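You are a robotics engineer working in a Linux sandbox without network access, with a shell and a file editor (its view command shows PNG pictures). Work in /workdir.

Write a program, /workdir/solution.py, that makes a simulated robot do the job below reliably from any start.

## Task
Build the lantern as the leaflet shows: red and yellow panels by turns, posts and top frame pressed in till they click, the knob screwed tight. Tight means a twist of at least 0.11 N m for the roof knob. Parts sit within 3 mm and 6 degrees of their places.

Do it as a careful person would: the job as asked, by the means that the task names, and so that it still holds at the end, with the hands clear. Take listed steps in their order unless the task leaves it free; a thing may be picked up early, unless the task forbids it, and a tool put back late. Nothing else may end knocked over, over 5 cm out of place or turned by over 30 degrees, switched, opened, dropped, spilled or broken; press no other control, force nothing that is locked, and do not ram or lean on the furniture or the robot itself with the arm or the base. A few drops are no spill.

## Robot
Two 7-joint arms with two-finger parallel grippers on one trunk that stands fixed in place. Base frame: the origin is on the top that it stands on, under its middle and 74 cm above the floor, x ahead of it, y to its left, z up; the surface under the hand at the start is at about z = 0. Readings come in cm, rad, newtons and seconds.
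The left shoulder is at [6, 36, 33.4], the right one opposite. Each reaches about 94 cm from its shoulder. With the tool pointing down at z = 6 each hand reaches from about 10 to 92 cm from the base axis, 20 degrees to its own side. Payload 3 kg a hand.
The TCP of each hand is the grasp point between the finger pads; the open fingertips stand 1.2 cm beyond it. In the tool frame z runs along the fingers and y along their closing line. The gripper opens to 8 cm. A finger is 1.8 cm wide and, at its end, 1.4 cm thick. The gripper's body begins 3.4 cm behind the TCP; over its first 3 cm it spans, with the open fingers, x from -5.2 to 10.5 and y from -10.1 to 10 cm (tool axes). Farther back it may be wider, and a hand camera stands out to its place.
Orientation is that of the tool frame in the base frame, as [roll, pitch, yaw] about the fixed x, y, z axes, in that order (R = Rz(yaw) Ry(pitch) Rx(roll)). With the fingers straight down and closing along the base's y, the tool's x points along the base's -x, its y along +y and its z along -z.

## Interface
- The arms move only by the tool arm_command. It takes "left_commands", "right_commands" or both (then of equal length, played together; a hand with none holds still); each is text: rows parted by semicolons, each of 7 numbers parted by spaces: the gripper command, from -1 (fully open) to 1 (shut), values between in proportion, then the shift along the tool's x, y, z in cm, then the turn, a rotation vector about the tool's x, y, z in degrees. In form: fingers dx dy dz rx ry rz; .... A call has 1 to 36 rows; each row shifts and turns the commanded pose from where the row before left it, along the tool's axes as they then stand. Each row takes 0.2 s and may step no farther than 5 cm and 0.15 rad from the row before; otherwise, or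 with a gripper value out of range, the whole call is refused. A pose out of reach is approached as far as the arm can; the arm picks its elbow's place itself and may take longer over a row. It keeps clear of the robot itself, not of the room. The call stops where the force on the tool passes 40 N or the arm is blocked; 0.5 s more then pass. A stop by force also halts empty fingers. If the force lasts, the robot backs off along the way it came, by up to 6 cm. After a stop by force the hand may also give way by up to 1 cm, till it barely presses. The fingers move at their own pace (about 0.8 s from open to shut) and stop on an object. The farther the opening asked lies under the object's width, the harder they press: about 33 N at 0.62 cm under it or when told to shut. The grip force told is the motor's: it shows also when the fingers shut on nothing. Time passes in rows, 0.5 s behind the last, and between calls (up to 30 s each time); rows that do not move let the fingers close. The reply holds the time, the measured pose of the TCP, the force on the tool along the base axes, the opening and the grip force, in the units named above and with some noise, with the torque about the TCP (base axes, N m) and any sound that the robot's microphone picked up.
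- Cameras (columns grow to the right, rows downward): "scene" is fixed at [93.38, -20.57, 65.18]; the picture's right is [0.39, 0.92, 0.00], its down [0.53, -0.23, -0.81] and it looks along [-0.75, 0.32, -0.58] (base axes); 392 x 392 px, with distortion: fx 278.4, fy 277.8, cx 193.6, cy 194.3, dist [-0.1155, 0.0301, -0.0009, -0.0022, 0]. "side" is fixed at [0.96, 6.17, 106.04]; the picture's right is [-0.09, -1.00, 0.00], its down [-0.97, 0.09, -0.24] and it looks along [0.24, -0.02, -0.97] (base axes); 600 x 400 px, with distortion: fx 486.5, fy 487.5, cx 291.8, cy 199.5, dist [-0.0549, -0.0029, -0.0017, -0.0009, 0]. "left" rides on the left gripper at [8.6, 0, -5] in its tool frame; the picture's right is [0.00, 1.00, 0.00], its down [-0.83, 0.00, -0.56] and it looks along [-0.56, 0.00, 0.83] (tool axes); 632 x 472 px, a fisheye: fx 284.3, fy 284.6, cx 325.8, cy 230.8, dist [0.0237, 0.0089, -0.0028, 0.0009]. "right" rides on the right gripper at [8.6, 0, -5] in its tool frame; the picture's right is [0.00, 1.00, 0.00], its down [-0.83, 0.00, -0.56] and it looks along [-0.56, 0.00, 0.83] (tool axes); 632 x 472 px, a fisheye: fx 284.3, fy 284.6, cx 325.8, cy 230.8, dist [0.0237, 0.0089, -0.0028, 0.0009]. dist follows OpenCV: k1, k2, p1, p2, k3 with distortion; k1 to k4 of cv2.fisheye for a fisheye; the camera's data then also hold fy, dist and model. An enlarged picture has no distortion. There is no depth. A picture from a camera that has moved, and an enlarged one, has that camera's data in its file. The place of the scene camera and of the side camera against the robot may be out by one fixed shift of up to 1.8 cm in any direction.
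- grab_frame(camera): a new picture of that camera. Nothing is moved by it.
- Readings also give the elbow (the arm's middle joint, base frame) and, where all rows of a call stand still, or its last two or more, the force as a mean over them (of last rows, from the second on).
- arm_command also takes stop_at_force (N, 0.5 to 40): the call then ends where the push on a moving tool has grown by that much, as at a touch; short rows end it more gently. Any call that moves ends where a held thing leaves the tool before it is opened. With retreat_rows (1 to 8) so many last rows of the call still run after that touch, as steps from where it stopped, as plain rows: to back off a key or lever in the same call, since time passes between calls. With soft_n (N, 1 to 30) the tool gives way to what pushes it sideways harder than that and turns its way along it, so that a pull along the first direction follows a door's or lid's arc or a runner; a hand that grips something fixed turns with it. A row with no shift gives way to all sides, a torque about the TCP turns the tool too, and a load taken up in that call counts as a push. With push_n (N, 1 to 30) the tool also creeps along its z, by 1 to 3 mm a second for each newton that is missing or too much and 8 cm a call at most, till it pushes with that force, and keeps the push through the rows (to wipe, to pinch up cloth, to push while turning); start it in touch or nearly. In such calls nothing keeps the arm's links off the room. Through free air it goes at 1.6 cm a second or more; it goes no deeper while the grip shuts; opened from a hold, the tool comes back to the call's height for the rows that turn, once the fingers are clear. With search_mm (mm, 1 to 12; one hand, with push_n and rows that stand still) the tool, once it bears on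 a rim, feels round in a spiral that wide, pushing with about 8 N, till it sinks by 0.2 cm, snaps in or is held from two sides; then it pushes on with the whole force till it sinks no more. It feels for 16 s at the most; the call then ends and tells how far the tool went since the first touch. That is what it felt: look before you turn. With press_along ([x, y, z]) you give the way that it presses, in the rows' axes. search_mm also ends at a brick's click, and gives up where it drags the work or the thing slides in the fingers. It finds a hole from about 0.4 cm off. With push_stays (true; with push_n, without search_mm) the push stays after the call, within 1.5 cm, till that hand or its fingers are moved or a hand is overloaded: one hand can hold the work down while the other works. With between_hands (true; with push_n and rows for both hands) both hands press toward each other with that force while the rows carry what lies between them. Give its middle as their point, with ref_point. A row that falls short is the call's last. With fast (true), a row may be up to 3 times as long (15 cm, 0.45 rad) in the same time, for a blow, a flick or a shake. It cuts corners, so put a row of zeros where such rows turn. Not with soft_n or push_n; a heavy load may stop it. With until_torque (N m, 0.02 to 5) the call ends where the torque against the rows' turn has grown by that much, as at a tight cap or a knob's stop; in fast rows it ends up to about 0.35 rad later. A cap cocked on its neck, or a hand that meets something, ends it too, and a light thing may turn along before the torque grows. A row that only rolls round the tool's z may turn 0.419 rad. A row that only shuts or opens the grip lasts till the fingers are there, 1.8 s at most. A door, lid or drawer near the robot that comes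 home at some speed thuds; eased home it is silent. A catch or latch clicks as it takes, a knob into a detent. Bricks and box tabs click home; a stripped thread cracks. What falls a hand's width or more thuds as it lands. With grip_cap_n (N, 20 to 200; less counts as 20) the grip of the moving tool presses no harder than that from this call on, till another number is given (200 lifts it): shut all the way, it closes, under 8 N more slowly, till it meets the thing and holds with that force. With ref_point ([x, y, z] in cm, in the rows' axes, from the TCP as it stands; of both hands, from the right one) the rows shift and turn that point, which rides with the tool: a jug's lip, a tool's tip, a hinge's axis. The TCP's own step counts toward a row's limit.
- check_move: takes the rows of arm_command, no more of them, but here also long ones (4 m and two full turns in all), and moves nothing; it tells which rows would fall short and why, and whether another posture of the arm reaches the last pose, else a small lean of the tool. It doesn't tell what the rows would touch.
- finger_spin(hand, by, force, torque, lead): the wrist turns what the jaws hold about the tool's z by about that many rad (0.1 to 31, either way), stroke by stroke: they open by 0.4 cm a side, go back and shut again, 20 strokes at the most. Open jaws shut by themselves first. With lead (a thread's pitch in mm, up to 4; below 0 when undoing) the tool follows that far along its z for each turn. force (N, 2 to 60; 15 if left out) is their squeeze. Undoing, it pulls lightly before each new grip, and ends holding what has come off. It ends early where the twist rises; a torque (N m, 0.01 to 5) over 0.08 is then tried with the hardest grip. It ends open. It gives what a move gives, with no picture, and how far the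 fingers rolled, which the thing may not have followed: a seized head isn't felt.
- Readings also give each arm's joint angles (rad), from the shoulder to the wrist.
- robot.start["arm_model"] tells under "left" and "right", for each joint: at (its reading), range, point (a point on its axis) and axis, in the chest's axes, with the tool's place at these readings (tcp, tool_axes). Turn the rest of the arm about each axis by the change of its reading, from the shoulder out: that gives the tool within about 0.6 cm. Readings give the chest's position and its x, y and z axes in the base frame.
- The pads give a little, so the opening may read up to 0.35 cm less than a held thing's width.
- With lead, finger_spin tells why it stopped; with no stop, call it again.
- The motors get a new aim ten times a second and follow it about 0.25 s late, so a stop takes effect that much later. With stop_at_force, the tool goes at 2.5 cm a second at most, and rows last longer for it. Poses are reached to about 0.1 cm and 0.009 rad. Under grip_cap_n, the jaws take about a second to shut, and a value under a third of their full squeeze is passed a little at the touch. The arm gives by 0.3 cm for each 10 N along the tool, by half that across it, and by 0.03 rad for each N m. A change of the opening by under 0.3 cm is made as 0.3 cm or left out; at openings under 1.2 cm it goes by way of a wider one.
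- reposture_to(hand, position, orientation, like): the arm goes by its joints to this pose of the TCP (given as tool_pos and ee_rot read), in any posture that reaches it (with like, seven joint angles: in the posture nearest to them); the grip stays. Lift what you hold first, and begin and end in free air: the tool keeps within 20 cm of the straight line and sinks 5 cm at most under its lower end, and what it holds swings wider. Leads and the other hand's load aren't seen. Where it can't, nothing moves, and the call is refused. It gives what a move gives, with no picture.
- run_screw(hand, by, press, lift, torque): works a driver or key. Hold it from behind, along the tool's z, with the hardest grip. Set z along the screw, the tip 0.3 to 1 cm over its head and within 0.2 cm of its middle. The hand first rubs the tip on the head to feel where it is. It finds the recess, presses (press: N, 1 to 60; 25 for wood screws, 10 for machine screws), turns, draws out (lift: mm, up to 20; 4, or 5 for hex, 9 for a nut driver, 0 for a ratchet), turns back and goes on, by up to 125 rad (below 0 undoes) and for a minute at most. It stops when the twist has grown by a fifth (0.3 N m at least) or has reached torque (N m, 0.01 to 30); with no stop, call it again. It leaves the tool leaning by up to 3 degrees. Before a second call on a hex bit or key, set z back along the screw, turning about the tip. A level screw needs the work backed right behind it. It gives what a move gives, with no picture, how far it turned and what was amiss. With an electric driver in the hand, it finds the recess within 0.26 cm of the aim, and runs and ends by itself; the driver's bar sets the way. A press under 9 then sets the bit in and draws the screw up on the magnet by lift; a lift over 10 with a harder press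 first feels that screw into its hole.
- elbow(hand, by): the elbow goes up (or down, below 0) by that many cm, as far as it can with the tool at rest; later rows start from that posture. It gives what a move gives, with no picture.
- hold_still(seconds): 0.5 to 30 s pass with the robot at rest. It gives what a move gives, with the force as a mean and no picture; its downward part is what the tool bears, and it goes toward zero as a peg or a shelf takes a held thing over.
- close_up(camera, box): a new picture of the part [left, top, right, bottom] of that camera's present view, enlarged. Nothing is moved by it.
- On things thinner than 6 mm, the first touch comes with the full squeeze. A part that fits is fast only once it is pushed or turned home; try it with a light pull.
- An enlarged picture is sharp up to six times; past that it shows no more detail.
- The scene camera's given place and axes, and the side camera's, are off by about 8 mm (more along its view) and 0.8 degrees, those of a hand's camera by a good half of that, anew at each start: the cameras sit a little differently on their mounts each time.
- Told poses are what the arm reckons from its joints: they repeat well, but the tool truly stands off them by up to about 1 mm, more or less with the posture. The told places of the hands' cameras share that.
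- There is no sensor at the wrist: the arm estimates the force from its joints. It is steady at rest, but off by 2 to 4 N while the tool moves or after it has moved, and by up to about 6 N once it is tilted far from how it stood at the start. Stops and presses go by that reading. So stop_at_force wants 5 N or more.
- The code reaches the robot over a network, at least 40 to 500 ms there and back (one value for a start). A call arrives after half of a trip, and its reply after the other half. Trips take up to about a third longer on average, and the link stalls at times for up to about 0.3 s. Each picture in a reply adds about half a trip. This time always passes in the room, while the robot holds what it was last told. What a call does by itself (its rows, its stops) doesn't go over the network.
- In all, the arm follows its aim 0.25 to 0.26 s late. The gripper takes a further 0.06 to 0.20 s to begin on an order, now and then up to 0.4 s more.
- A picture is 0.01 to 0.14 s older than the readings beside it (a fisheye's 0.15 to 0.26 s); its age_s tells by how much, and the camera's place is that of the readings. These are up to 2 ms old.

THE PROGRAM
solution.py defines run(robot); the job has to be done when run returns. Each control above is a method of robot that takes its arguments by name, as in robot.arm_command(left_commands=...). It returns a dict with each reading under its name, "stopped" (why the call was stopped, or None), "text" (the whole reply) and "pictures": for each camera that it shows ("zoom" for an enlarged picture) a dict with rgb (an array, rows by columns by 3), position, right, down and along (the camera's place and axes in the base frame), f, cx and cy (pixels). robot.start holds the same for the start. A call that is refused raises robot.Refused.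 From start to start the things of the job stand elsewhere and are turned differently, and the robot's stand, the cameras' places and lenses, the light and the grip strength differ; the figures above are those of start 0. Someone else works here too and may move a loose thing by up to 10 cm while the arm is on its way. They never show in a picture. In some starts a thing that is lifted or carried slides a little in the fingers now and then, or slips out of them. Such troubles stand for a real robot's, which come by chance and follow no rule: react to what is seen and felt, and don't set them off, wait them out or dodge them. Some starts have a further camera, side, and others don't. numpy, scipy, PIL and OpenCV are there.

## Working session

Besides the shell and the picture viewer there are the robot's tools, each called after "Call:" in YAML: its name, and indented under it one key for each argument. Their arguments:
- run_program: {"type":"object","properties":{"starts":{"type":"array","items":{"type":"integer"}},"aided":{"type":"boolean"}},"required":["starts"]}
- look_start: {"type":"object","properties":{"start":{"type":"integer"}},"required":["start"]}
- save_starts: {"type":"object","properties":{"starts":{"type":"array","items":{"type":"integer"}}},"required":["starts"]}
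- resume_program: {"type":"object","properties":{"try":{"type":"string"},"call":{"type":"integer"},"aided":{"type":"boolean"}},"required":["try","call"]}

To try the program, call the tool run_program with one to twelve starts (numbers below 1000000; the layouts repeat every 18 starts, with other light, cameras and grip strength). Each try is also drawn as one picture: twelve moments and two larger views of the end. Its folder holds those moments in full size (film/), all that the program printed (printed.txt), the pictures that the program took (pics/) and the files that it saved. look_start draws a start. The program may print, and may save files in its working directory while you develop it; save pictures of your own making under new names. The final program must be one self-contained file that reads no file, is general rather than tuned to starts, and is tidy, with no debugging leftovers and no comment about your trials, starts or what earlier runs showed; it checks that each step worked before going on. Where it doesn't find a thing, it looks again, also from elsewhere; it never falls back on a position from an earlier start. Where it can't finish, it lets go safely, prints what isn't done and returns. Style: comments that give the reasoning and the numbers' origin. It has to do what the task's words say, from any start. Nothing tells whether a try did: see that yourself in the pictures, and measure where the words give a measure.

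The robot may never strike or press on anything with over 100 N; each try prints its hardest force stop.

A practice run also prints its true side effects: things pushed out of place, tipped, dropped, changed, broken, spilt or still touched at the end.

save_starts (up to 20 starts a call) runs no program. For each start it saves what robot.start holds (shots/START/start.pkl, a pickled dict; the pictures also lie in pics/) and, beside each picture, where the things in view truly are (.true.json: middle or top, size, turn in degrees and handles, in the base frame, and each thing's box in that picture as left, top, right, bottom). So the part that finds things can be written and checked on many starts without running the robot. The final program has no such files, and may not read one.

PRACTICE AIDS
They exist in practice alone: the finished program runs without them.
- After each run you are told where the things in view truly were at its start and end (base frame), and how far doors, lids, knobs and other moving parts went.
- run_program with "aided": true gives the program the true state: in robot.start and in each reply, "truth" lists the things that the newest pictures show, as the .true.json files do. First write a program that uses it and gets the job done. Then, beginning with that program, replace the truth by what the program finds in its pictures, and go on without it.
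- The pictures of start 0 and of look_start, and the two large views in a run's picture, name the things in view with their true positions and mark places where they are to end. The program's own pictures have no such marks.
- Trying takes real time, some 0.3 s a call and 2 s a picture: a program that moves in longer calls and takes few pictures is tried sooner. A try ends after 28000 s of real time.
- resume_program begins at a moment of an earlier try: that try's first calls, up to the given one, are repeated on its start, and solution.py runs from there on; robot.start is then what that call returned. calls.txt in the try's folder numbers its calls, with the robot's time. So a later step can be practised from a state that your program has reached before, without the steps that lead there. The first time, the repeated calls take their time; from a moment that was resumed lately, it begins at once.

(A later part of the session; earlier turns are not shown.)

Call:
run_program:
  starts: [18,19,20,21,22,23,24,25,26]
  aided: true

```text
start 18: the program ran to its end; ended at 49 s after 30 calls; force stops 0; side effects: none; picture: runs/008_start18/film.png
truly, at the start (base frame, cm): lantern base middle [31.3, 5.1, 1.2], turned -92.0 degrees; candle holder middle [0.1, 24.0, 1.4], turned 71.0 degrees; battery candle middle [10.7, 21.0, 3.5], turned 16.0 degrees; fish panel middle [19.4, 40.5, 6.1], turned -90.0 degrees; blossom panel middle [28.1, 40.5, 6.1], turned -90.0 degrees; fish panel middle [23.6, 40.5, 6.1], turned -90.0 degrees; blossom panel middle [32.3, 40.5, 6.1], turned -90.0 degrees; fish panel middle [36.5, 40.5, 6.1], turned -90.0 degrees; blossom panel middle [40.4, 40.5, 6.1], turned -90.0 degrees; lantern roof middle [31.5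, -16.3, 2.9], turned -90.0 degrees; lantern post middle [17.6, -30.7, 6.7], turned -90.0 degrees; lantern post middle [21.8, -30.6, 6.7], turned -90.0 degrees; lantern post middle [26.0, -30.6, 6.7], turned -90.0 degrees; lantern post middle [30.2, -30.6, 6.7], turned -90.0 degrees; lantern post middle [34.4, -30.6, 6.7], turned -90.0 degrees; lantern post middle [38.6, -30.6, 6.7], turned -90.0 degrees
truly, at the end (base frame, cm): lantern base middle [31.3, 5.1, 1.2], turned -92.0 degrees; candle holder middle [0.1, 24.0, 1.4], turned 71.0 degrees; battery candle middle [10.7, 21.0, 3.5], turned 16.0 degrees; fish panel middle [19.4, 40.5, 6.1], turned -90.0 degrees; blossom panel middle [28.1, 40.5, 6.1], turned -90.0 degrees; fish panel middle [23.6, 40.5, 6.1], turned -90.0 degrees; blossom panel middle [32.3, 40.5, 6.1], turned -90.0 degrees; fish panel middle [36.5, 40.5, 6.1], turned -90.0 degrees; blossom panel middle [40.4, 40.5, 6.1], turned -90.0 degrees; lantern roof middle [31.5, -16.3, 2.9], turned -90.0 degrees; lantern post middle [17.6, -30.7, 6.7], turned -90.0 degrees; lantern post middle [21.8, -30.6, 6.7], turned -90.0 degrees; lantern post middle [26.0, -30.6, 6.7], turned -90.0 degrees; lantern post middle [30.2, -30.6, 6.7], turned -90.0 degrees; lantern post middle [34.4, -30.6, 6.7], turned -90.0 degrees; lantern post middle [38.6, -30.6, 6.7], turned -90.0 degrees
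go right [55.11, 0.06, 37.0]   [55.08, 0.1, 37.01] [3.141, 0.002, -3.141] F [-0.2, 1.5, -1.5] w 8.0 0.1 None 1.2 []
go right [38, -34, 36]   [37.94, -33.89, 36.01] [-3.14, 0.002, -2.882] F [-1.0, 1.4, 0.0] w 8.0 0.1 None 4.4 []
go left [41.41, 43.9, 37.0]   [41.38, 43.92, 37.03] [3.142, 0.001, 3.141] F [0.7, -1.1, -1.0] w 8.0 0.0 None 5.2 []
go left [38, 34, 36]   [37.98, 34.0, 36.02] [3.138, 0.0, 2.88] F [1.0, 1.3, 0.1] w 8.0 0.0 None 6.5 []
go right [38, -29, 36]   [37.99, -29.0, 36.01] [-3.137, -0.002, -1.573] F [0.6, 1.0, 0.4] w 8.0 0.1 None 10.4 []
go right [34, -24, 36]   [33.97, -23.95, 35.92] [3.14, 0.0, -0.089] F [1.1, 1.1, -0.3] w 8.0 0.1 None 13.7 []
go right [29.3, 5.1, 20.0]   [29.24, 5.09, 19.98] [3.134, 0.002, 0.0] F [-0.2, -0.4, 0.9] w 8.0 0.2 None 16.4 []
go right [31.3, 5.1, 14.0]   [31.3, 5.08, 13.93] [3.14, -0.004, -1.576] F [0.4, 0.4, 1.2] w 8.0 0.0 None 20.0 []
go right [28.3, 5.1, 17.0]   [28.31, 5.11, 17.0] [3.142, 0.0, 3.136] F [0.9, 0.9, -1.6] w 8.0 0.1 None 23.5 []
go right [40, -20, 30]   [39.89, -20.02, 29.96] [3.138, 0.0, -3.141] F [-0.3, 1.5, 0.4] w 8.0 0.0 None 26.1 []
go right [45, -48, 38]   [44.85, -47.92, 37.98] [-3.14, 0.0, 3.14] F [-0.6, 1.1, -0.1] w 8.0 0.1 None 28.9 []
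go left [38, 29, 36]   [37.98, 29.05, 35.96] [3.14, -0.003, 1.571] F [1.7, -0.3, 1.0] w 8.0 0.1 None 31.9 []
go left [34, 24, 36]   [33.99, 24.0, 36.01] [3.14, -0.003, 0.089] F [1.8, -0.3, -1.6] w 8.0 0.0 None 35.2 []
go left [29.3, 5.1, 20.0]   [29.31, 5.09, 19.94] [-3.14, 0.003, 0.002] F [1.7, 0.8, -0.1] w 8.0 0.2 None 37.5 []
go left [31.3, 5.1, 14.0]   [31.24, 5.12, 13.95] [-3.138, -0.003, 1.573] F [1.5, 1.2, -0.2] w 8.0 0.1 None 41.1 []
go left [28.3, 5.1, 17.0]   [28.25, 5.09, 16.97] [-3.141, 0.0, -3.138] F [0.1, 1.8, -0.2] w 8.0 0.1 None 44.7 []
go left [40, 20, 30]   [39.99, 20.02, 29.94] [-3.142, -0.002, 3.14] F [-0.6, -1.6, -0.9] w 8.0 0.0 None 47.3 []
go left [45, 48, 38]   [44.92, 48.07, 38.03] [-3.138, -0.002, 3.14] F [0.5, -0.6, -0.3] w 8.0 0.2 None 49.3 []

start 19: the program ran to its end; ended at 46 s after 30 calls; force stops 0; side effects: none; picture: runs/008_start19/film.png
truly, at the start (base frame, cm): lantern base middle [41.2, 0.1, 1.2], turned -82.0 degrees; candle holder middle [26.5, 2.2, 1.4], turned -157.0 degrees; battery candle middle [17.7, 4.0, 3.5], turned 140.0 degrees; fish panel middle [28.3, 37.6, 6.1], turned -90.0 degrees; blossom panel middle [37.0, 37.6, 6.1], turned -90.0 degrees; fish panel middle [32.5, 37.6, 6.1], turned -90.0 degrees; blossom panel middle [41.2, 37.6, 6.1], turned -90.0 degrees; fish panel middle [45.4, 37.6, 6.1], turned -90.0 degrees; blossom panel middle [49.3, 37.7, 6.1], turned -90.0 degrees; lantern roof middle [34.3, -23.0, 2.9], turned -118.0 degrees; lantern post middle [27.5, -36.5, 6.7], turned -90.0 degrees; lantern post middle [31.7, -36.5, 6.7], turned -90.0 degrees; lantern post middle [35.9, -36.5, 6.7], turned -90.0 degrees; lantern post middle [40.1, -36.5, 6.7], turned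 -90.0 degrees; lantern post middle [44.3, -36.5, 6.7], turned -90.0 degrees; lantern post middle [48.5, -36.5, 6.7], turned -90.0 degrees
truly, at the end (base frame, cm): lantern base middle [41.2, 0.1, 1.2], turned -82.0 degrees; candle holder middle [26.5, 2.2, 1.4], turned -157.0 degrees; battery candle middle [17.7, 4.0, 3.5], turned 140.0 degrees; fish panel middle [28.3, 37.6, 6.1], turned -90.0 degrees; blossom panel middle [37.0, 37.6, 6.1], turned -90.0 degrees; fish panel middle [32.5, 37.6, 6.1], turned -90.0 degrees; blossom panel middle [41.2, 37.6, 6.1], turned -90.0 degrees; fish panel middle [45.4, 37.6, 6.1], turned -90.0 degrees; blossom panel middle [49.3, 37.7, 6.1], turned -90.0 degrees; lantern roof middle [34.3, -23.0, 2.9], turned -118.0 degrees; lantern post middle [27.5, -36.5, 6.7], turned -90.0 degrees; lantern post middle [31.7, -36.5, 6.7], turned -90.0 degrees; lantern post middle [35.9, -36.5, 6.7], turned -90.0 degrees; lantern post middle [40.1, -36.5, 6.7], turned -90.0 degrees; lantern post middle [44.3, -36.5, 6.7], turned -90.0 degrees; lantern post middle [48.5, -36.5, 6.7], turned -90.0 degrees
go right [51.15, -7.9, 37.0]   [51.16, -7.92, 37.0] [-3.142, 0.0, -3.141] F [-0.3, 1.5, -0.3] w 8.0 0.1 None 0.8 []
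go right [38, -34, 36]   [37.98, -34.0, 36.04] [3.14, 0.004, -2.876] F [-0.4, 1.9, 0.5] w 8.0 0.1 None 2.8 []
go left [50.68, 44.79, 37.0]   [50.65, 44.81, 37.08] [-3.141, 0.002, 3.14] F [0.1, -0.6, 0.0] w 8.0 0.1 None 4.0 []
go left [38, 34, 36]   [37.99, 34.02, 36.03] [3.14, 0.007, 2.882] F [0.6, -0.2, 0.9] w 8.0 0.0 None 5.3 []
go right [38, -29, 36]   [38.0, -29.0, 36.07] [-3.14, -0.003, -1.567] F [-0.8, 1.4, 0.5] w 8.0 0.1 None 8.3 []
go right [34, -24, 36]   [34.03, -24.02, 36.07] [3.14, 0.0, -0.084] F [-1.1, 1.4, 0.4] w 8.0 0.0 None 11.4 []
go right [39.2, 0.1, 20.0]   [39.13, 0.05, 19.91] [3.136, 0.0, 0.0] F [-0.2, 1.0, 0.8] w 8.0 0.0 None 13.9 []
go right [41.2, 0.1, 14.0]   [41.22, 0.06, 13.99] [3.138, -0.004, -1.569] F [-1.2, 1.0, 1.5] w 8.0 0.1 None 17.4 []
go right [38.2, 0.1, 17.0]   [38.14, 0.08, 16.98] [3.14, -0.004, 3.138] F [-1.1, 0.2, 0.6] w 8.0 0.1 None 20.9 []
go right [40, -20, 30]   [39.96, -20.04, 30.05] [-3.142, 0.002, 3.142] F [-0.9, 1.0, 0.0] w 8.0 0.1 None 23.3 []
go right [45, -48, 38]   [44.96, -47.95, 37.95] [-3.142, 0.0, 3.14] F [-1.1, 1.3, 0.2] w 8.0 0.0 None 26.1 []
go left [38, 29, 36]   [37.98, 28.98, 36.03] [3.14, 0.0, 1.569] F [-0.2, 0.1, 1.2] w 8.0 0.0 None 29.1 []
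go left [34, 24, 36]   [34.01, 24.04, 36.0] [-3.14, -0.004, 0.089] F [-0.1, -0.4, 0.2] w 8.0 0.0 None 32.3 []
go left [39.2, 0.1, 20.0]   [39.14, 0.17, 19.89] [-3.136, 0.002, 0.004] F [-0.2, -2.1, 0.6] w 8.0 0.1 None 34.8 []
go left [41.2, 0.1, 14.0]   [41.17, 0.12, 14.0] [-3.141, -0.004, 1.578] F [0.2, -0.8, 1.7] w 8.0 0.1 None 38.5 []
go left [38.2, 0.1, 17.0]   [38.24, 0.15, 17.0] [3.138, 0.003, -3.14] F [0.2, -0.9, 0.8] w 8.0 0.0 None 42.0 []
go left [40, 20, 30]   [39.91, 20.06, 29.95] [-3.14, 0.003, 3.138] F [0.3, -2.5, 0.6] w 8.0 0.0 None 44.3 []
go left [45, 48, 38]   [44.9, 48.09, 37.97] [3.14, 0.002, 3.138] F [-0.4, -2.5, 1.1] w 8.0 0.0 None 46.4 []

start 20: the program ran to its end; ended at 50 s after 30 calls; force stops 0; side effects: none; picture: runs/008_start20/film.png
truly, at the start (base frame, cm): lantern base middle [36.3, 0.5, 1.2], turned -87.0 degrees; candle holder middle [14.5, 10.1, 1.4], turned -153.0 degrees; battery candle middle [19.2, 1.2, 3.5], turned 47.0 degrees; fish panel middle [24.4, 35.5, 6.1], turned -90.0 degrees; blossom panel middle [33.0, 35.5, 6.1], turned -90.0 degrees; fish panel middle [28.6, 35.5, 6.1], turned -90.0 degrees; blossom panel middle [37.2, 35.5, 6.1], turned -90.0 degrees; fish panel middle [41.4, 35.5, 6.1], turned -90.0 degrees; blossom panel middle [45.4, 35.5, 6.1], turned -90.0 degrees; lantern roof middle [35.2, -21.5, 2.9], turned -92.0 degrees; lantern post middle [20.7, -35.2, 6.7], turned -92.0 degrees; lantern post middle [24.9, -35.4, 6.7], turned -92.0 degrees; lantern post middle [29.1, -35.6, 6.7], turned -92.0 degrees; lantern post middle [33.2, -35.7, 6.7], turned -92.0 degrees; lantern post middle [37.4, -35.9, 6.7], turned -92.0 degrees; lantern post middle [41.6, -36.1, 6.7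], turned -92.0 degrees
truly, at the end (base frame, cm): lantern base middle [36.3, 0.5, 1.2], turned -87.0 degrees; candle holder middle [14.5, 10.1, 1.4], turned -153.0 degrees; battery candle middle [19.2, 1.2, 3.5], turned 47.0 degrees; fish panel middle [24.4, 35.5, 6.1], turned -90.0 degrees; blossom panel middle [33.0, 35.5, 6.1], turned -90.0 degrees; fish panel middle [28.6, 35.5, 6.1], turned -90.0 degrees; blossom panel middle [37.2, 35.5, 6.1], turned -90.0 degrees; fish panel middle [41.4, 35.5, 6.1], turned -90.0 degrees; blossom panel middle [45.4, 35.5, 6.1], turned -90.0 degrees; lantern roof middle [35.2, -21.5, 2.9], turned -92.0 degrees; lantern post middle [20.7, -35.2, 6.7], turned -92.0 degrees; lantern post middle [24.9, -35.4, 6.7], turned -92.0 degrees; lantern post middle [29.1, -35.6, 6.7], turned -92.0 degrees; lantern post middle [33.2, -35.7, 6.7], turned -92.0 degrees; lantern post middle [37.4, -35.9, 6.7], turned -92.0 degrees; lantern post middle [41.6, -36.1, 6.7], turned -92.0 degrees
go right [48.26, -5.19, 37.0]   [48.25, -5.18, 37.12] [3.14, 0.002, -3.142] F [1.7, 0.2, -0.9] w 7.99 0.1 None 1.3 []
go right [38, -34, 36]   [37.99, -34.03, 36.0] [3.138, 0.002, -2.876] F [1.0, 2.0, -0.4] w 7.99 0.1 None 3.5 []
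go left [54.56, 41.53, 37.0]   [54.51, 41.52, 36.98] [-3.141, 0.002, 3.138] F [0.1, -0.9, 1.8] w 7.99 0.1 None 4.6 []
go left [38, 34, 36]   [37.97, 33.97, 35.96] [3.135, 0.005, 2.88] F [0.3, -1.3, 1.2] w 7.99 0.0 None 6.5 []
go right [38, -29, 36]   [38.03, -29.06, 36.05] [-3.141, -0.004, -1.566] F [0.5, -1.0, -0.5] w 7.99 0.1 None 9.8 []
go right [34, -24, 36]   [33.97, -24.04, 36.03] [-3.141, 0.004, -0.082] F [0.8, -0.1, -0.1] w 7.99 0.0 None 13.3 []
go right [34.3, 0.5, 20.0]   [34.22, 0.5, 20.03] [3.136, -0.002, -0.002] F [0.3, -0.3, 0.2] w 7.99 0.1 None 16.0 []
go right [36.3, 0.5, 14.0]   [36.22, 0.43, 13.98] [-3.142, -0.002, -1.573] F [0.9, 0.6, 1.7] w 7.99 0.1 None 19.8 []
go right [33.3, 0.5, 17.0]   [33.27, 0.46, 17.0] [3.142, 0.005, 3.136] F [0.1, 0.9, -0.9] w 7.99 0.1 None 23.6 []
go right [40, -20, 30]   [39.94, -20.13, 30.02] [3.138, 0.005, 3.142] F [0.2, 1.2, 0.0] w 7.99 0.0 None 26.3 []
go right [45, -48, 38]   [44.88, -48.11, 37.95] [3.138, 0.003, 3.142] F [0.3, 0.1, 0.6] w 7.99 0.2 None 28.4 []
go left [38, 29, 36]   [37.97, 28.97, 35.95] [3.138, 0.002, 1.571] F [0.3, -0.5, 0.8] w 7.99 0.0 None 31.6 []
go left [34, 24, 36]   [34.0, 23.95, 35.95] [-3.139, 0.002, 0.082] F [0.8, 0.4, 1.5] w 7.99 0.1 None 35.2 []
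go left [34.3, 0.5, 20.0]   [34.32, 0.49, 19.82] [-3.138, 0.003, 0.004] F [1.1, -2.1, 1.0] w 7.99 0.0 None 37.9 []
go left [36.3, 0.5, 14.0]   [36.3, 0.49, 13.93] [-3.14, 0.0, 1.571] F [-0.3, -1.6, 0.6] w 7.99 0.0 None 41.7 []
go left [33.3, 0.5, 17.0]   [33.25, 0.55, 16.86] [-3.14, 0.005, -3.136] F [-0.6, 1.2, 1.7] w 7.99 0.1 None 45.4 []
go left [40, 20, 30]   [39.97, 20.01, 29.94] [-3.14, 0.0, 3.14] F [-1.0, -1.5, 1.8] w 7.99 0.0 None 48.0 []
go left [45, 48, 38]   [44.93, 48.0, 37.97] [-3.141, -0.002, 3.14] F [-0.2, 0.2, 0.4] w 7.99 0.1 None 50.2 []

start 21: the program ran to its end; ended at 45 s after 30 calls; force stops 0; side effects: none; picture: runs/008_start21/film.png
truly, at the start (base frame, cm): lantern base middle [33.5, -0.4, 1.2], turned -92.0 degrees; candle holder middle [9.5, -3.6, 1.4], turned -133.0 degrees; battery candle middle [46.9, 44.3, 3.5], turned 135.0 degrees; fish panel middle [23.0, 35.3, 6.1], turned -91.0 degrees; blossom panel middle [31.7, 35.2, 6.1], turned -91.0 degrees; fish panel middle [27.2, 35.2, 6.1], turned -91.0 degrees; blossom panel middle [35.9, 35.1, 6.1], turned -91.0 degrees; fish panel middle [40.1, 35.1, 6.1], turned -91.0 degrees; blossom panel middle [44.0, 35.1, 6.1], turned -91.0 degrees; lantern roof middle [36.5, -22.2, 2.9], turned -90.0 degrees; lantern post middle [22.5, -36.5, 6.7], turned -90.0 degrees; lantern post middle [26.7, -36.5, 6.7], turned -90.0 degrees; lantern post middle [30.9, -36.5, 6.7], turned -90.0 degrees; lantern post middle [35.1, -36.5, 6.7], turned -90.0 degrees; lantern post middle [39.3, -36.5, 6.7], turned -90.0 degrees; lantern post middle [43.5, -36.5, 6.7], turned -90.0 degrees
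truly, at the end (base frame, cm): lantern base middle [33.5, -0.4, 1.2], turned -92.0 degrees; candle holder middle [9.5, -3.6, 1.4], turned -133.0 degrees; battery candle middle [46.9, 44.3, 3.5], turned 135.0 degrees; fish panel middle [23.0, 35.3, 6.1], turned -91.0 degrees; blossom panel middle [31.7, 35.2, 6.1], turned -91.0 degrees; fish panel middle [27.2, 35.2, 6.1], turned -91.0 degrees; blossom panel middle [35.9, 35.1, 6.1], turned -91.0 degrees; fish panel middle [40.1, 35.1, 6.1], turned -91.0 degrees; blossom panel middle [44.0, 35.1, 6.1], turned -91.0 degrees; lantern roof middle [36.5, -22.2, 2.9], turned -90.0 degrees; lantern post middle [22.5, -36.5, 6.7], turned -90.0 degrees; lantern post middle [26.7, -36.5, 6.7], turned -90.0 degrees; lantern post middle [30.9, -36.5, 6.7], turned -90.0 degrees; lantern post middle [35.1, -36.5, 6.7], turned -90.0 degrees; lantern post middle [39.3, -36.5, 6.7], turned -90.0 degrees; lantern post middle [43.5, -36.5, 6.7], turned -90.0 degrees
go right [59.15, -11.38, 37.0]   [59.11, -11.43, 36.96] [3.141, 0.0, 3.141] F [-0.4, -0.4, 0.0] w 8.0 0.1 None 1.2 []
go right [38, -34, 36]   [37.94, -34.04, 35.99] [-3.14, -0.002, -2.88] F [-0.8, 0.4, 0.8] w 8.0 0.0 None 3.4 []
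go left [51.1, 37.29, 37.0]   [51.04, 37.31, 37.09] [-3.14, -0.002, 3.142] F [0.2, 0.1, 0.5] w 8.0 0.0 None 4.3 []
go left [38, 34, 36]   [37.96, 33.97, 36.05] [3.14, 0.002, 2.878] F [-0.6, -0.6, 0.5] w 8.0 0.0 None 5.7 []
go right [38, -29, 36]   [38.04, -28.98, 36.02] [-3.14, -0.005, -1.566] F [-0.9, -0.2, 0.0] w 8.0 0.1 None 8.7 []
go right [34, -24, 36]   [34.03, -24.0, 36.03] [3.14, 0.0, -0.078] F [-1.1, -0.2, 0.1] w 8.0 0.1 None 11.8 []
go right [31.5, -0.4, 20.0]   [31.36, -0.39, 20.02] [3.138, -0.002, -0.003] F [-0.4, 0.7, -0.4] w 8.0 0.0 None 14.2 []
go right [33.5, -0.4, 14.0]   [33.4, -0.45, 13.99] [3.136, -0.004, -1.571] F [-1.0, 0.1, 1.2] w 8.0 0.1 None 17.7 []
go right [30.5, -0.4, 17.0]   [30.43, -0.4, 16.96] [-3.14, 0.002, 3.14] F [-0.6, 1.8, -0.4] w 8.0 0.1 None 21.2 []
go right [40, -20, 30]   [39.91, -20.06, 30.05] [3.138, 0.002, -3.141] F [-1.1, 0.3, -0.1] w 8.0 0.1 None 23.5 []
go right [45, -48, 38]   [44.9, -48.05, 38.02] [3.138, 0.002, -3.14] F [-0.9, 1.0, 1.8] w 8.0 0.1 None 25.4 []
go left [38, 29, 36]   [37.99, 29.0, 36.0] [3.14, 0.004, 1.569] F [0.7, 0.3, 1.4] w 8.0 0.1 None 28.4 []
go left [34, 24, 36]   [33.99, 24.0, 36.03] [-3.141, -0.002, 0.082] F [0.8, -0.7, 2.7] w 8.0 0.0 None 31.6 []
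go left [31.5, -0.4, 20.0]   [31.46, -0.35, 19.98] [-3.136, 0.002, 0.002] F [-0.7, -0.6, 0.6] w 8.0 0.0 None 33.9 []
go left [33.5, -0.4, 14.0]   [33.5, -0.34, 13.98] [-3.138, 0.002, 1.569] F [0.9, -0.1, 1.0] w 8.0 0.0 None 37.4 []
go left [30.5, -0.4, 17.0]   [30.41, -0.31, 16.95] [3.14, 0.005, -3.136] F [0.2, -0.8, 0.6] w 8.0 0.0 None 40.9 []
go left [40, 20, 30]   [39.88, 20.05, 30.03] [-3.136, 0.004, 3.14] F [0.2, -1.2, 0.9] w 8.0 0.1 None 43.1 []
go left [45, 48, 38]   [44.86, 48.06, 38.04] [-3.136, 0.004, 3.14] F [0.4, 0.0, 0.9] w 8.0 0.1 None 45.1 []

start 22: the program ran to its end; ended at 49 s after 30 calls; force stops 0; side effects: none; picture: runs/008_start22/film.png
truly, at the start (base frame, cm): lantern base middle [39.3, -10.6, 1.2], turned -90.0 degrees; candle holder middle [25.1, -6.9, 1.4], turned 20.0 degrees; battery candle middle [12.1, 11.4, 3.5], turned -128.0 degrees; fish panel middle [29.4, 25.5, 6.1], turned -90.0 degrees; blossom panel middle [38.1, 25.5, 6.1], turned -90.0 degrees; fish panel middle [33.6, 25.5, 6.1], turned -90.0 degrees; blossom panel middle [42.3, 25.5, 6.1], turned -90.0 degrees; fish panel middle [46.5, 25.5, 6.1], turned -90.0 degrees; blossom panel middle [50.4, 25.5, 6.1], turned -90.0 degrees; lantern roof middle [41.5, -32.2, 2.9], turned -90.0 degrees; lantern post middle [27.5, -46.5, 6.7], turned -90.0 degrees; lantern post middle [31.7, -46.5, 6.7], turned -90.0 degrees; lantern post middle [35.9, -46.5, 6.7], turned -90.0 degrees; lantern post middle [40.1, -46.5, 6.7], turned -90.0 degrees; lantern post middle [44.3, -46.5, 6.7], turned -90.0 degrees; lantern post middle [48.5, -46.5, 6.7], turned -90.0 degrees
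truly, at the end (base frame, cm): lantern base middle [39.3, -10.6, 1.2], turned -90.0 degrees; candle holder middle [25.1, -6.9, 1.4], turned 20.0 degrees; battery candle middle [12.1, 11.4, 3.5], turned -128.0 degrees; fish panel middle [29.4, 25.5, 6.1], turned -90.0 degrees; blossom panel middle [38.1, 25.5, 6.1], turned -90.0 degrees; fish panel middle [33.6, 25.5, 6.1], turned -90.0 degrees; blossom panel middle [42.3, 25.5, 6.1], turned -90.0 degrees; fish panel middle [46.5, 25.5, 6.1], turned -90.0 degrees; blossom panel middle [50.4, 25.5, 6.1], turned -90.0 degrees; lantern roof middle [41.5, -32.2, 2.9], turned -90.0 degrees; lantern post middle [27.5, -46.5, 6.7], turned -90.0 degrees; lantern post middle [31.7, -46.5, 6.7], turned -90.0 degrees; lantern post middle [35.9, -46.5, 6.7], turned -90.0 degrees; lantern post middle [40.1, -46.5, 6.7], turned -90.0 degrees; lantern post middle [44.3, -46.5, 6.7], turned -90.0 degrees; lantern post middle [48.5, -46.5, 6.7], turned -90.0 degrees
go right [54.65, -25.94, 37.0]   [54.62, -25.91, 37.03] [3.141, 0.001, 3.14] F [-0.5, 0.7, -2.1] w 7.99 0.0 None 1.2 []
go right [38, -34, 36]   [37.95, -33.93, 35.97] [-3.14, 0.005, -2.876] F [2.2, 0.7, 1.6] w 7.99 0.1 None 2.9 []
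go left [63.18, 18.7, 37.0]   [63.17, 18.7, 37.0] [3.141, 0.0, -3.141] F [-2.1, 1.1, -0.1] w 7.99 0.0 None 3.7 []
go left [38, 34, 36]   [37.97, 34.01, 35.94] [3.14, 0.003, 2.878] F [-1.9, 0.6, 0.2] w 7.99 0.1 None 5.7 []
go right [38, -29, 36]   [37.97, -29.04, 35.97] [3.14, -0.002, -1.567] F [-0.7, -1.6, 1.2] w 7.99 0.0 None 8.8 []
go right [34, -24, 36]   [33.97, -24.02, 36.01] [3.142, 0.0, -0.082] F [1.1, -1.3, 1.5] w 7.99 0.0 None 12.1 []
go right [37.3, -10.6, 20.0]   [37.29, -10.68, 19.99] [3.14, 0.0, 0.002] F [0.0, 0.1, -0.4] w 7.99 0.1 None 14.1 []
go right [39.3, -10.6, 14.0]   [39.24, -10.6, 14.0] [-3.14, 0.002, -1.574] F [0.2, 0.7, 1.3] w 7.99 0.0 None 17.8 []
go right [36.3, -10.6, 17.0]   [36.31, -10.64, 16.98] [3.142, 0.0, 3.14] F [1.8, 0.7, -0.4] w 7.99 0.1 None 21.5 []
go right [40, -20, 30]   [39.88, -20.01, 29.98] [3.138, 0.0, -3.14] F [-1.2, 0.9, -0.5] w 7.99 0.0 None 23.4 []
go right [45, -48, 38]   [44.88, -48.0, 38.02] [3.14, 0.0, -3.14] F [0.5, 1.8, -1.0] w 7.99 0.1 None 25.6 []
go left [38, 29, 36]   [38.01, 29.04, 35.99] [-3.14, -0.002, 1.569] F [-1.3, 0.0, -0.8] w 7.99 0.1 None 28.8 []
go left [34, 24, 36]   [33.96, 24.08, 36.03] [3.14, 0.002, 0.08] F [-0.6, 0.8, 0.4] w 7.99 0.1 None 32.0 []
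go left [37.3, -10.6, 20.0]   [37.19, -10.5, 20.06] [3.14, 0.0, -0.004] F [-1.2, 0.0, 0.5] w 7.99 0.0 None 35.7 []
go left [39.3, -10.6, 14.0]   [39.29, -10.46, 14.04] [3.14, -0.002, 1.569] F [-1.4, -0.4, 0.6] w 7.99 0.1 None 39.3 []
go left [36.3, -10.6, 17.0]   [36.25, -10.55, 16.97] [-3.14, 0.0, 3.138] F [-1.2, 0.8, 0.5] w 7.99 0.0 None 43.6 []
go left [40, 20, 30]   [39.87, 19.98, 29.96] [-3.135, 0.002, 3.136] F [0.2, -0.5, 1.4] w 7.99 0.1 None 46.4 []
go left [45, 48, 38]   [44.94, 47.99, 37.91] [-3.136, 0.0, 3.138] F [-2.2, -0.3, 1.3] w 7.99 0.1 None 48.5 []

start 23: the program ran to its end; ended at 50 s after 30 calls; force stops 0; side effects: none; picture: runs/008_start23/film.png
truly, at the start (base frame, cm): lantern base middle [38.5, -10.5, 1.2], turned -92.0 degrees; candle holder middle [23.2, -9.7, 1.4], turned -132.0 degrees; battery candle middle [18.2, 15.1, 3.5], turned 35.0 degrees; fish panel middle [28.3, 27.2, 6.1], turned -90.0 degrees; blossom panel middle [36.9, 27.2, 6.1], turned -90.0 degrees; fish panel middle [32.5, 27.2, 6.1], turned -90.0 degrees; blossom panel middle [41.1, 27.1, 6.1], turned -90.0 degrees; fish panel middle [45.3, 27.1, 6.1], turned -90.0 degrees; blossom panel middle [49.3, 27.1, 6.1], turned -90.0 degrees; lantern roof middle [41.2, -31.8, 2.9], turned -90.0 degrees; lantern post middle [27.2, -46.1, 6.7], turned -90.0 degrees; lantern post middle [31.4, -46.1, 6.7], turned -90.0 degrees; lantern post middle [35.6, -46.1, 6.7], turned -90.0 degrees; lantern post middle [39.8, -46.1, 6.7], turned -90.0 degrees; lantern post middle [44.0, -46.1, 6.7], turned -90.0 degrees; lantern post middle [48.2, -46.1, 6.7], turned -90.0 degrees
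truly, at the end (base frame, cm): lantern base middle [38.5, -10.5, 1.2], turned -92.0 degrees; candle holder middle [23.2, -9.7, 1.4], turned -132.0 degrees; battery candle middle [18.2, 15.1, 3.5], turned 35.0 degrees; fish panel middle [28.3, 27.2, 6.1], turned -90.0 degrees; blossom panel middle [36.9, 27.2, 6.1], turned -90.0 degrees; fish panel middle [32.5, 27.2, 6.1], turned -90.0 degrees; blossom panel middle [41.1, 27.1, 6.1], turned -90.0 degrees; fish panel middle [45.3, 27.1, 6.1], turned -90.0 degrees; blossom panel middle [49.3, 27.1, 6.1], turned -90.0 degrees; lantern roof middle [41.2, -31.8, 2.9], turned -90.0 degrees; lantern post middle [27.2, -46.1, 6.7], turned -90.0 degrees; lantern post middle [31.4, -46.1, 6.7], turned -90.0 degrees; lantern post middle [35.6, -46.1, 6.7], turned -90.0 degrees; lantern post middle [39.8, -46.1, 6.7], turned -90.0 degrees; lantern post middle [44.0, -46.1, 6.7], turned -90.0 degrees; lantern post middle [48.2, -46.1, 6.7], turned -90.0 degrees
go right [64.79, -23.98, 37.0]   [64.76, -23.97, 36.99] [3.141, 0.0, -3.142] F [0.2, -0.4, -1.3] w 8.0 0.2 None 1.1 []
go right [38, -34, 36]   [37.97, -34.02, 36.01] [-3.142, 0.0, -2.88] F [-0.4, 0.1, -0.4] w 8.0 0.1 None 3.4 []
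go left [49.92, 24.67, 37.0]   [49.85, 24.69, 37.1] [3.141, 0.002, 3.142] F [0.5, -0.4, 0.7] w 8.0 0.1 None 4.5 []
go left [38, 34, 36]   [37.94, 34.03, 35.99] [-3.138, 0.0, 2.88] F [0.6, 0.0, 1.3] w 8.0 0.1 None 6.2 []
go right [38, -29, 36]   [37.98, -28.97, 36.04] [3.142, 0.0, -1.562] F [0.1, -0.7, -0.6] w 8.0 0.0 None 9.4 []
go right [34, -24, 36]   [33.95, -24.03, 36.01] [3.14, 0.0, -0.082] F [-1.8, -0.9, -0.4] w 8.0 0.1 None 13.0 []
go right [36.5, -10.5, 20.0]   [36.46, -10.57, 20.07] [3.14, 0.002, 0.003] F [-0.1, -0.8, -0.3] w 8.0 0.0 None 15.3 []
go right [38.5, -10.5, 14.0]   [38.44, -10.53, 14.04] [3.138, 0.0, -1.573] F [0.2, 0.2, -0.1] w 8.0 0.1 None 19.1 []
go right [35.5, -10.5, 17.0]   [35.45, -10.56, 17.05] [-3.141, 0.005, 3.14] F [-0.4, -0.9, 0.1] w 8.0 0.1 None 23.0 []
go right [40, -20, 30]   [39.85, -20.05, 29.99] [3.138, 0.004, -3.138] F [-0.3, -1.0, -0.3] w 8.0 0.0 None 25.2 []
go right [45, -48, 38]   [44.92, -48.07, 38.04] [3.14, 0.004, -3.138] F [-0.9, -1.2, 0.1] w 8.0 0.1 None 27.6 []
go left [38, 29, 36]   [37.94, 29.0, 36.01] [3.138, -0.003, 1.567] F [1.9, 0.6, -0.1] w 8.0 0.1 None 30.9 []
go left [34, 24, 36]   [33.93, 23.97, 36.01] [3.14, -0.003, 0.08] F [1.5, 0.4, 2.7] w 8.0 0.0 None 34.4 []
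go left [36.5, -10.5, 20.0]   [36.42, -10.5, 20.0] [-3.14, 0.005, -0.005] F [-0.3, 0.7, 1.8] w 8.0 0.0 None 37.4 []
go left [38.5, -10.5, 14.0]   [38.34, -10.48, 14.08] [-3.138, 0.001, 1.572] F [1.6, -0.2, 0.4] w 8.0 0.0 None 41.3 []
go left [35.5, -10.5, 17.0]   [35.34, -10.48, 17.04] [-3.138, 0.004, 3.14] F [1.2, -0.6, 2.0] w 8.0 0.0 None 45.0 []
go left [40, 20, 30]   [39.94, 20.02, 29.92] [-3.14, -0.002, 3.14] F [1.8, 0.7, 2.3] w 8.0 0.0 None 48.1 []
go left [45, 48, 38]   [44.9, 48.04, 37.89] [-3.14, -0.004, 3.14] F [0.6, 1.2, 0.9] w 8.0 0.1 None 50.4 []

start 24: the program ran to its end; ended at 47 s after 30 calls; force stops 0; side effects: none; picture: runs/008_start24/film.png
truly, at the start (base frame, cm): lantern base middle [35.8, 0.6, 1.2], turned -85.0 degrees; candle holder middle [60.6, 40.7, 1.4], turned -104.0 degrees; battery candle middle [13.2, 25.3, 3.5], turned -119.0 degrees; fish panel middle [24.4, 35.5, 6.1], turned -90.0 degrees; blossom panel middle [33.1, 35.5, 6.1], turned -90.0 degrees; fish panel middle [28.6, 35.5, 6.1], turned -90.0 degrees; blossom panel middle [37.3, 35.5, 6.1], turned -90.0 degrees; fish panel middle [41.5, 35.5, 6.1], turned -90.0 degrees; blossom panel middle [45.4, 35.5, 6.1], turned -90.0 degrees; lantern roof middle [36.1, -21.6, 2.9], turned -89.0 degrees; lantern post middle [22.4, -36.2, 6.7], turned -89.0 degrees; lantern post middle [26.6, -36.1, 6.7], turned -89.0 degrees; lantern post middle [30.8, -36.0, 6.7], turned -89.0 degrees; lantern post middle [35.0, -36.0, 6.7], turned -89.0 degrees; lantern post middle [39.2, -35.9, 6.7], turned -89.0 degrees; lantern post middle [43.4, -35.8, 6.7], turned -89.0 degrees
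truly, at the end (base frame, cm): lantern base middle [35.8, 0.6, 1.2], turned -85.0 degrees; candle holder middle [60.6, 40.7, 1.4], turned -104.0 degrees; battery candle middle [13.2, 25.3, 3.5], turned -119.0 degrees; fish panel middle [24.4, 35.5, 6.1], turned -90.0 degrees; blossom panel middle [33.1, 35.5, 6.1], turned -90.0 degrees; fish panel middle [28.6, 35.5, 6.1], turned -90.0 degrees; blossom panel middle [37.3, 35.5, 6.1], turned -90.0 degrees; fish panel middle [41.5, 35.5, 6.1], turned -90.0 degrees; blossom panel middle [45.4, 35.5, 6.1], turned -90.0 degrees; lantern roof middle [36.1, -21.6, 2.9], turned -89.0 degrees; lantern post middle [22.4, -36.2, 6.7], turned -89.0 degrees; lantern post middle [26.6, -36.1, 6.7], turned -89.0 degrees; lantern post middle [30.8, -36.0, 6.7], turned -89.0 degrees; lantern post middle [35.0, -36.0, 6.7], turned -89.0 degrees; lantern post middle [39.2, -35.9, 6.7], turned -89.0 degrees; lantern post middle [43.4, -35.8, 6.7], turned -89.0 degrees
 1.0 ['head pan, tilt: [-0.016, 1.119]']
go right [38, -34, 36]   [38.12, -33.99, 36.03] [3.14, 0.0, -2.883] F [-1.6, 0.1, 0.3] w 8.0 0.1 None 4.4 ['head pan, tilt: [-0.016, 1.119]']
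go left [43.26, 28.24, 37.0]   [43.23, 28.29, 36.96] [3.142, 0.002, 3.141] F [0.6, -1.3, -1.3] w 8.0 0.0 None 5.2 ['head pan, tilt: [-0.016, 1.119]']
go left [38, 34, 36]   [38.0, 34.03, 36.0] [-3.138, 0.007, 2.875] F [1.0, -1.9, -2.5] w 8.0 0.1 None 6.1 ['head pan, tilt: [-0.016, 1.119]']
go right [38, -29, 36]   [38.04, -29.03, 35.98] [3.141, 0.003, -1.567] F [-1.5, 1.0, -0.8] w 8.0 0.0 None 9.9 ['head pan, tilt: [-0.016, 1.119]']
go right [34, -24, 36]   [33.93, -23.98, 35.96] [-3.14, -0.003, -0.08] F [-0.6, 1.4, -0.4] w 8.0 0.0 None 13.1 ['head pan, tilt: [-0.016, 1.119]']
go right [33.8, 0.6, 20.0]   [33.77, 0.64, 19.97] [3.138, -0.002, 0.0] F [-0.7, 0.7, 1.2] w 8.0 0.0 None 15.4 ['head pan, tilt: [-0.016, 1.119]']
go right [35.8, 0.6, 14.0]   [35.75, 0.63, 14.01] [-3.14, 0.003, -1.576] F [-0.4, -0.3, 1.1] w 8.0 0.0 None 18.9 ['head pan, tilt: [-0.016, 1.119]']
go right [32.8, 0.6, 17.0]   [32.77, 0.6, 16.98] [3.14, 0.004, 3.138] F [0.4, 1.0, 0.4] w 8.0 0.1 None 22.4 ['head pan, tilt: [-0.016, 1.119]']
go right [40, -20, 30]   [39.94, -20.02, 29.96] [3.137, 0.002, -3.14] F [-0.6, 0.7, 0.0] w 8.0 0.1 None 24.8 ['head pan, tilt: [-0.016, 1.119]']
go right [45, -48, 38]   [44.96, -48.0, 38.01] [3.138, 0.002, -3.14] F [-1.3, 0.5, 0.3] w 8.0 0.0 None 26.9 ['head pan, tilt: [-0.016, 1.119]']
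go left [38, 29, 36]   [38.0, 29.03, 36.02] [3.14, 0.0, 1.568] F [-0.1, -3.1, 0.4] w 8.0 0.1 None 29.9 ['head pan, tilt: [-0.016, 1.119]']
go left [34, 24, 36]   [33.96, 24.03, 35.96] [3.142, -0.002, 0.082] F [-0.6, -1.5, -1.3] w 8.0 0.2 None 33.1 ['head pan, tilt: [-0.016, 1.119]']
go left [33.8, 0.6, 20.0]   [33.83, 0.7, 19.94] [-3.138, -0.004, 0.003] F [0.5, -1.0, 1.8] w 8.0 0.2 None 35.4 ['head pan, tilt: [-0.016, 1.119]']
go left [35.8, 0.6, 14.0]   [35.77, 0.65, 13.9] [-3.14, -0.003, 1.575] F [-0.9, -1.5, -1.6] w 8.0 0.0 None 38.9 ['head pan, tilt: [-0.016, 1.119]']
go left [32.8, 0.6, 17.0]   [32.8, 0.62, 17.01] [3.138, 0.0, -3.14] F [-0.5, -2.4, 0.0] w 8.0 0.0 None 42.4 ['head pan, tilt: [-0.016, 1.119]']
go left [40, 20, 30]   [39.9, 20.09, 29.96] [-3.141, 0.0, 3.14] F [0.2, -2.3, -1.5] w 8.0 0.0 None 44.6 ['head pan, tilt: [-0.016, 1.119]']
go left [45, 48, 38]   [44.87, 48.05, 37.94] [3.14, -0.002, 3.14] F [0.7, -2.9, -2.3] w 8.0 0.1 None 46.8 ['head pan, tilt: [-0.016, 1.119]']

start 25: the program ran to its end; ended at 57 s after 30 calls; force stops 0; side effects: none; picture: runs/008_start25/film.png
truly, at the start (base frame, cm): lantern base middle [33.1, -4.9, 1.2], turned -88.0 degrees; candle holder middle [23.5, 42.8, 1.4], turned 28.0 degrees; battery candle middle [16.8, -5.2, 3.5], turned -140.0 degrees; fish panel middle [24.4, 30.5, 6.1], turned -90.0 degrees; blossom panel middle [33.1, 30.5, 6.1], turned -90.0 degrees; fish panel middle [28.6, 30.5, 6.1], turned -90.0 degrees; blossom panel middle [37.3, 30.5, 6.1], turned -90.0 degrees; fish panel middle [41.5, 30.5, 6.1], turned -90.0 degrees; blossom panel middle [45.4, 30.5, 6.1], turned -90.0 degrees; lantern roof middle [36.5, -27.2, 2.9], turned -90.0 degrees; lantern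 post middle [22.5, -41.5, 6.7], turned -90.0 degrees; lantern post middle [26.7, -41.5, 6.7], turned -90.0 degrees; lantern post middle [30.9, -41.5, 6.7], turned -90.0 degrees; lantern post middle [35.1, -41.5, 6.7], turned -90.0 degrees; lantern post middle [39.3, -41.5, 6.7], turned -90.0 degrees; lantern post middle [43.5, -41.5, 6.7], turned -90.0 degrees
truly, at the end (base frame, cm): lantern base middle [33.1, -4.9, 1.2], turned -88.0 degrees; candle holder middle [23.5, 42.8, 1.4], turned 28.0 degrees; battery candle middle [16.8, -5.2, 3.5], turned -140.0 degrees; fish panel middle [24.4, 30.5, 6.1], turned -90.0 degrees; blossom panel middle [33.1, 30.5, 6.1], turned -90.0 degrees; fish panel middle [28.6, 30.5, 6.1], turned -90.0 degrees; blossom panel middle [37.3, 30.5, 6.1], turned -90.0 degrees; fish panel middle [41.5, 30.5, 6.1], turned -90.0 degrees; blossom panel middle [45.4, 30.5, 6.1], turned -90.0 degrees; lantern roof middle [36.5, -27.2, 2.9], turned -90.0 degrees; lantern post middle [22.5, -41.5, 6.7], turned -90.0 degrees; lantern post middle [26.7, -41.5, 6.7], turned -90.0 degrees; lantern post middle [30.9, -41.5, 6.7], turned -90.0 degrees; lantern post middle [35.1, -41.5, 6.7], turned -90.0 degrees; lantern post middle [39.3, -41.5, 6.7], turned -90.0 degrees; lantern post middle [43.5, -41.5, 6.7], turned -90.0 degrees
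go right [67.21, -13.81, 37.0]   [67.15, -13.76, 37.08] [3.142, 0.002, 3.14] F [-0.8, 0.3, -0.4] w 8.0 0.1 None 1.4 []
go right [38, -34, 36]   [38.0, -33.96, 35.88] [3.136, 0.003, -2.88] F [2.7, 1.5, -0.2] w 8.0 0.1 None 3.8 []
go left [59.06, 34.25, 37.0]   [58.99, 34.27, 37.04] [3.142, 0.002, 3.142] F [0.6, -1.3, -0.2] w 8.0 0.1 None 5.3 []
go left [38, 34, 36]   [37.95, 34.01, 36.01] [3.14, 0.009, 2.881] F [1.3, -1.0, -0.2] w 8.0 0.0 None 7.2 []
go right [38, -29, 36]   [37.98, -28.98, 35.98] [3.141, 0.0, -1.569] F [3.4, 0.8, 0.3] w 8.0 0.1 None 10.9 []
go right [34, -24, 36]   [34.0, -23.98, 35.91] [3.14, 0.0, -0.084] F [3.3, 0.2, -1.9] w 8.0 0.1 None 14.8 []
go right [31.1, -4.9, 20.0]   [31.06, -4.86, 19.9] [3.138, -0.002, 0.005] F [2.4, -0.3, -0.4] w 8.0 0.0 None 17.8 []
go right [33.1, -4.9, 14.0]   [33.07, -4.91, 13.95] [3.142, 0.002, -1.572] F [1.8, 0.6, -0.2] w 8.0 0.1 None 22.0 []
go right [30.1, -4.9, 17.0]   [30.02, -4.86, 16.96] [3.139, 0.002, 3.138] F [1.4, -1.4, -0.2] w 8.0 0.0 None 26.3 []
go right [40, -20, 30]   [39.93, -20.0, 29.89] [3.136, 0.0, -3.141] F [1.7, 0.2, -0.9] w 8.0 0.0 None 29.1 []
go right [45, -48, 38]   [44.87, -48.06, 37.89] [3.136, 0.0, -3.141] F [0.9, 2.7, 0.1] w 8.0 0.1 None 31.4 []
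go left [38, 29, 36]   [37.98, 29.0, 35.97] [3.14, -0.003, 1.571] F [-0.1, 0.9, 0.6] w 8.0 0.0 None 35.2 []
go left [34, 24, 36]   [33.98, 24.04, 35.94] [3.14, -0.003, 0.082] F [1.7, 1.2, -0.3] w 8.0 0.1 None 39.1 []
go left [31.1, -4.9, 20.0]   [31.02, -4.87, 19.96] [3.142, 0.003, 0.002] F [0.7, 1.2, 0.5] w 8.0 0.0 None 42.4 []
go left [33.1, -4.9, 14.0]   [33.05, -4.88, 13.99] [-3.138, 0.002, 1.576] F [-0.7, -1.2, -0.2] w 8.0 0.0 None 46.8 []
go left [30.1, -4.9, 17.0]   [29.99, -4.87, 17.05] [3.14, -0.004, -3.14] F [1.3, -0.3, -0.7] w 8.0 0.0 None 51.1 []
go left [40, 20, 30]   [39.88, 20.09, 30.02] [-3.138, -0.003, 3.138] F [0.8, -1.0, -0.4] w 8.0 0.0 None 54.3 []
go left [45, 48, 38]   [44.84, 48.06, 37.97] [-3.138, -0.003, 3.138] F [0.1, -1.6, -1.0] w 8.0 0.1 None 56.7 []

start 26: the program ran to its end; ended at 57 s after 30 calls; force stops 0; side effects: none; picture: runs/008_start26/film.png
truly, at the start (base frame, cm): lantern base middle [33.8, 6.5, 1.2], turned -90.0 degrees; candle holder middle [10.4, 22.1, 1.4], turned -77.0 degrees; battery candle middle [26.6, 27.6, 4.1], turned 7.0 degrees; fish panel middle [23.4, 40.6, 6.1], turned -90.0 degrees; blossom panel middle [32.1, 40.6, 6.1], turned -90.0 degrees; fish panel middle [27.6, 40.6, 6.1], turned -90.0 degrees; blossom panel middle [36.3, 40.7, 6.1], turned -90.0 degrees; fish panel middle [40.5, 40.7, 6.1], turned -90.0 degrees; blossom panel middle [44.4, 40.7, 6.1], turned -90.0 degrees; lantern roof middle [36.5, -17.2, 2.9], turned -90.0 degrees; lantern post middle [22.5, -31.5, 6.7], turned -90.0 degrees; lantern post middle [26.7, -31.5, 6.7], turned -90.0 degrees; lantern post middle [30.9, -31.5, 6.7], turned -90.0 degrees; lantern post middle [35.1, -31.5, 6.7], turned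 -90.0 degrees; lantern post middle [39.3, -31.5, 6.7], turned -90.0 degrees; lantern post middle [43.5, -31.5, 6.7], turned -90.0 degrees
truly, at the end (base frame, cm): lantern base middle [33.8, 6.5, 1.2], turned -90.0 degrees; candle holder middle [10.4, 22.1, 1.4], turned -77.0 degrees; battery candle middle [26.6, 27.6, 4.1], turned 7.0 degrees; fish panel middle [23.4, 40.6, 6.1], turned -90.0 degrees; blossom panel middle [32.1, 40.6, 6.1], turned -90.0 degrees; fish panel middle [27.6, 40.6, 6.1], turned -90.0 degrees; blossom panel middle [36.3, 40.7, 6.1], turned -90.0 degrees; fish panel middle [40.5, 40.7, 6.1], turned -90.0 degrees; blossom panel middle [44.4, 40.7, 6.1], turned -90.0 degrees; lantern roof middle [36.5, -17.2, 2.9], turned -90.0 degrees; lantern post middle [22.5, -31.5, 6.7], turned -90.0 degrees; lantern post middle [26.7, -31.5, 6.7], turned -90.0 degrees; lantern post middle [30.9, -31.5, 6.7], turned -90.0 degrees; lantern post middle [35.1, -31.5, 6.7], turned -90.0 degrees; lantern post middle [39.3, -31.5, 6.7], turned -90.0 degrees; lantern post middle [43.5, -31.5, 6.7], turned -90.0 degrees
go right [48.47, 1.07, 37.0]   [48.42, 1.04, 36.98] [-3.141, 0.0, 3.142] F [0.4, 0.5, -2.2] w 7.99 0.1 None 1.4 []
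go right [38, -34, 36]   [37.98, -33.99, 35.99] [3.14, 0.0, -2.88] F [0.1, -0.6, -1.6] w 7.99 0.0 None 4.3 []
go left [48.26, 46.74, 37.0]   [48.26, 46.74, 37.04] [-3.142, 0.0, -3.141] F [-0.2, 1.6, -1.6] w 7.99 0.0 None 5.3 []
go left [38, 34, 36]   [37.97, 33.98, 35.93] [3.136, 0.004, 2.878] F [2.8, 0.7, -0.6] w 7.99 0.1 None 7.1 []
go right [38, -29, 36]   [38.0, -28.99, 35.96] [-3.142, 0.003, -1.571] F [0.0, -0.3, -1.5] w 7.99 0.0 None 10.8 []
go right [34, -24, 36]   [34.02, -24.0, 35.99] [-3.14, -0.003, -0.082] F [1.3, 0.2, -1.5] w 7.99 0.1 None 14.7 []
go right [31.8, 6.5, 20.0]   [31.8, 6.46, 19.96] [-3.142, 0.0, 0.002] F [1.1, -0.6, -2.0] w 7.99 0.0 None 18.1 []
go right [33.8, 6.5, 14.0]   [33.84, 6.47, 14.01] [3.138, 0.002, -1.572] F [0.1, 0.5, -0.4] w 7.99 0.1 None 22.3 []
go right [30.8, 6.5, 17.0]   [30.83, 6.5, 17.01] [3.136, -0.002, 3.137] F [0.7, 0.3, -2.2] w 7.99 0.1 None 26.6 []
go right [40, -20, 30]   [39.88, -20.04, 30.05] [3.14, 0.0, -3.14] F [0.3, 0.8, -1.0] w 7.99 0.1 None 30.1 []
go right [45, -48, 38]   [44.92, -48.08, 37.99] [-3.14, 0.0, 3.141] F [0.8, 0.2, -1.5] w 7.99 0.0 None 32.5 []
go left [38, 29, 36]   [38.0, 28.98, 35.98] [3.141, -0.003, 1.569] F [1.1, 1.9, -0.9] w 7.99 0.1 None 36.2 []
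go left [34, 24, 36]   [33.97, 24.07, 35.97] [-3.14, -0.005, 0.087] F [0.8, -0.4, -0.6] w 7.99 0.0 None 40.1 []
go left [31.8, 6.5, 20.0]   [31.78, 6.54, 19.97] [-3.14, -0.003, 0.004] F [1.0, 1.7, 1.0] w 7.99 0.1 None 43.0 []
go left [33.8, 6.5, 14.0]   [33.82, 6.53, 13.97] [-3.138, 0.0, 1.574] F [0.4, 1.4, 1.9] w 7.99 0.0 None 47.2 []
go left [30.8, 6.5, 17.0]   [30.69, 6.53, 16.94] [3.142, 0.004, -3.138] F [2.3, 0.1, -0.4] w 7.99 0.0 None 51.3 []
go left [40, 20, 30]   [39.89, 20.04, 29.89] [-3.138, 0.0, 3.138] F [0.2, 0.5, -1.3] w 7.99 0.0 None 54.1 []
go left [45, 48, 38]   [44.86, 48.02, 37.97] [-3.14, 0.002, 3.14] F [2.3, -2.6, -1.5] w 7.99 0.1 None 56.5 []
```

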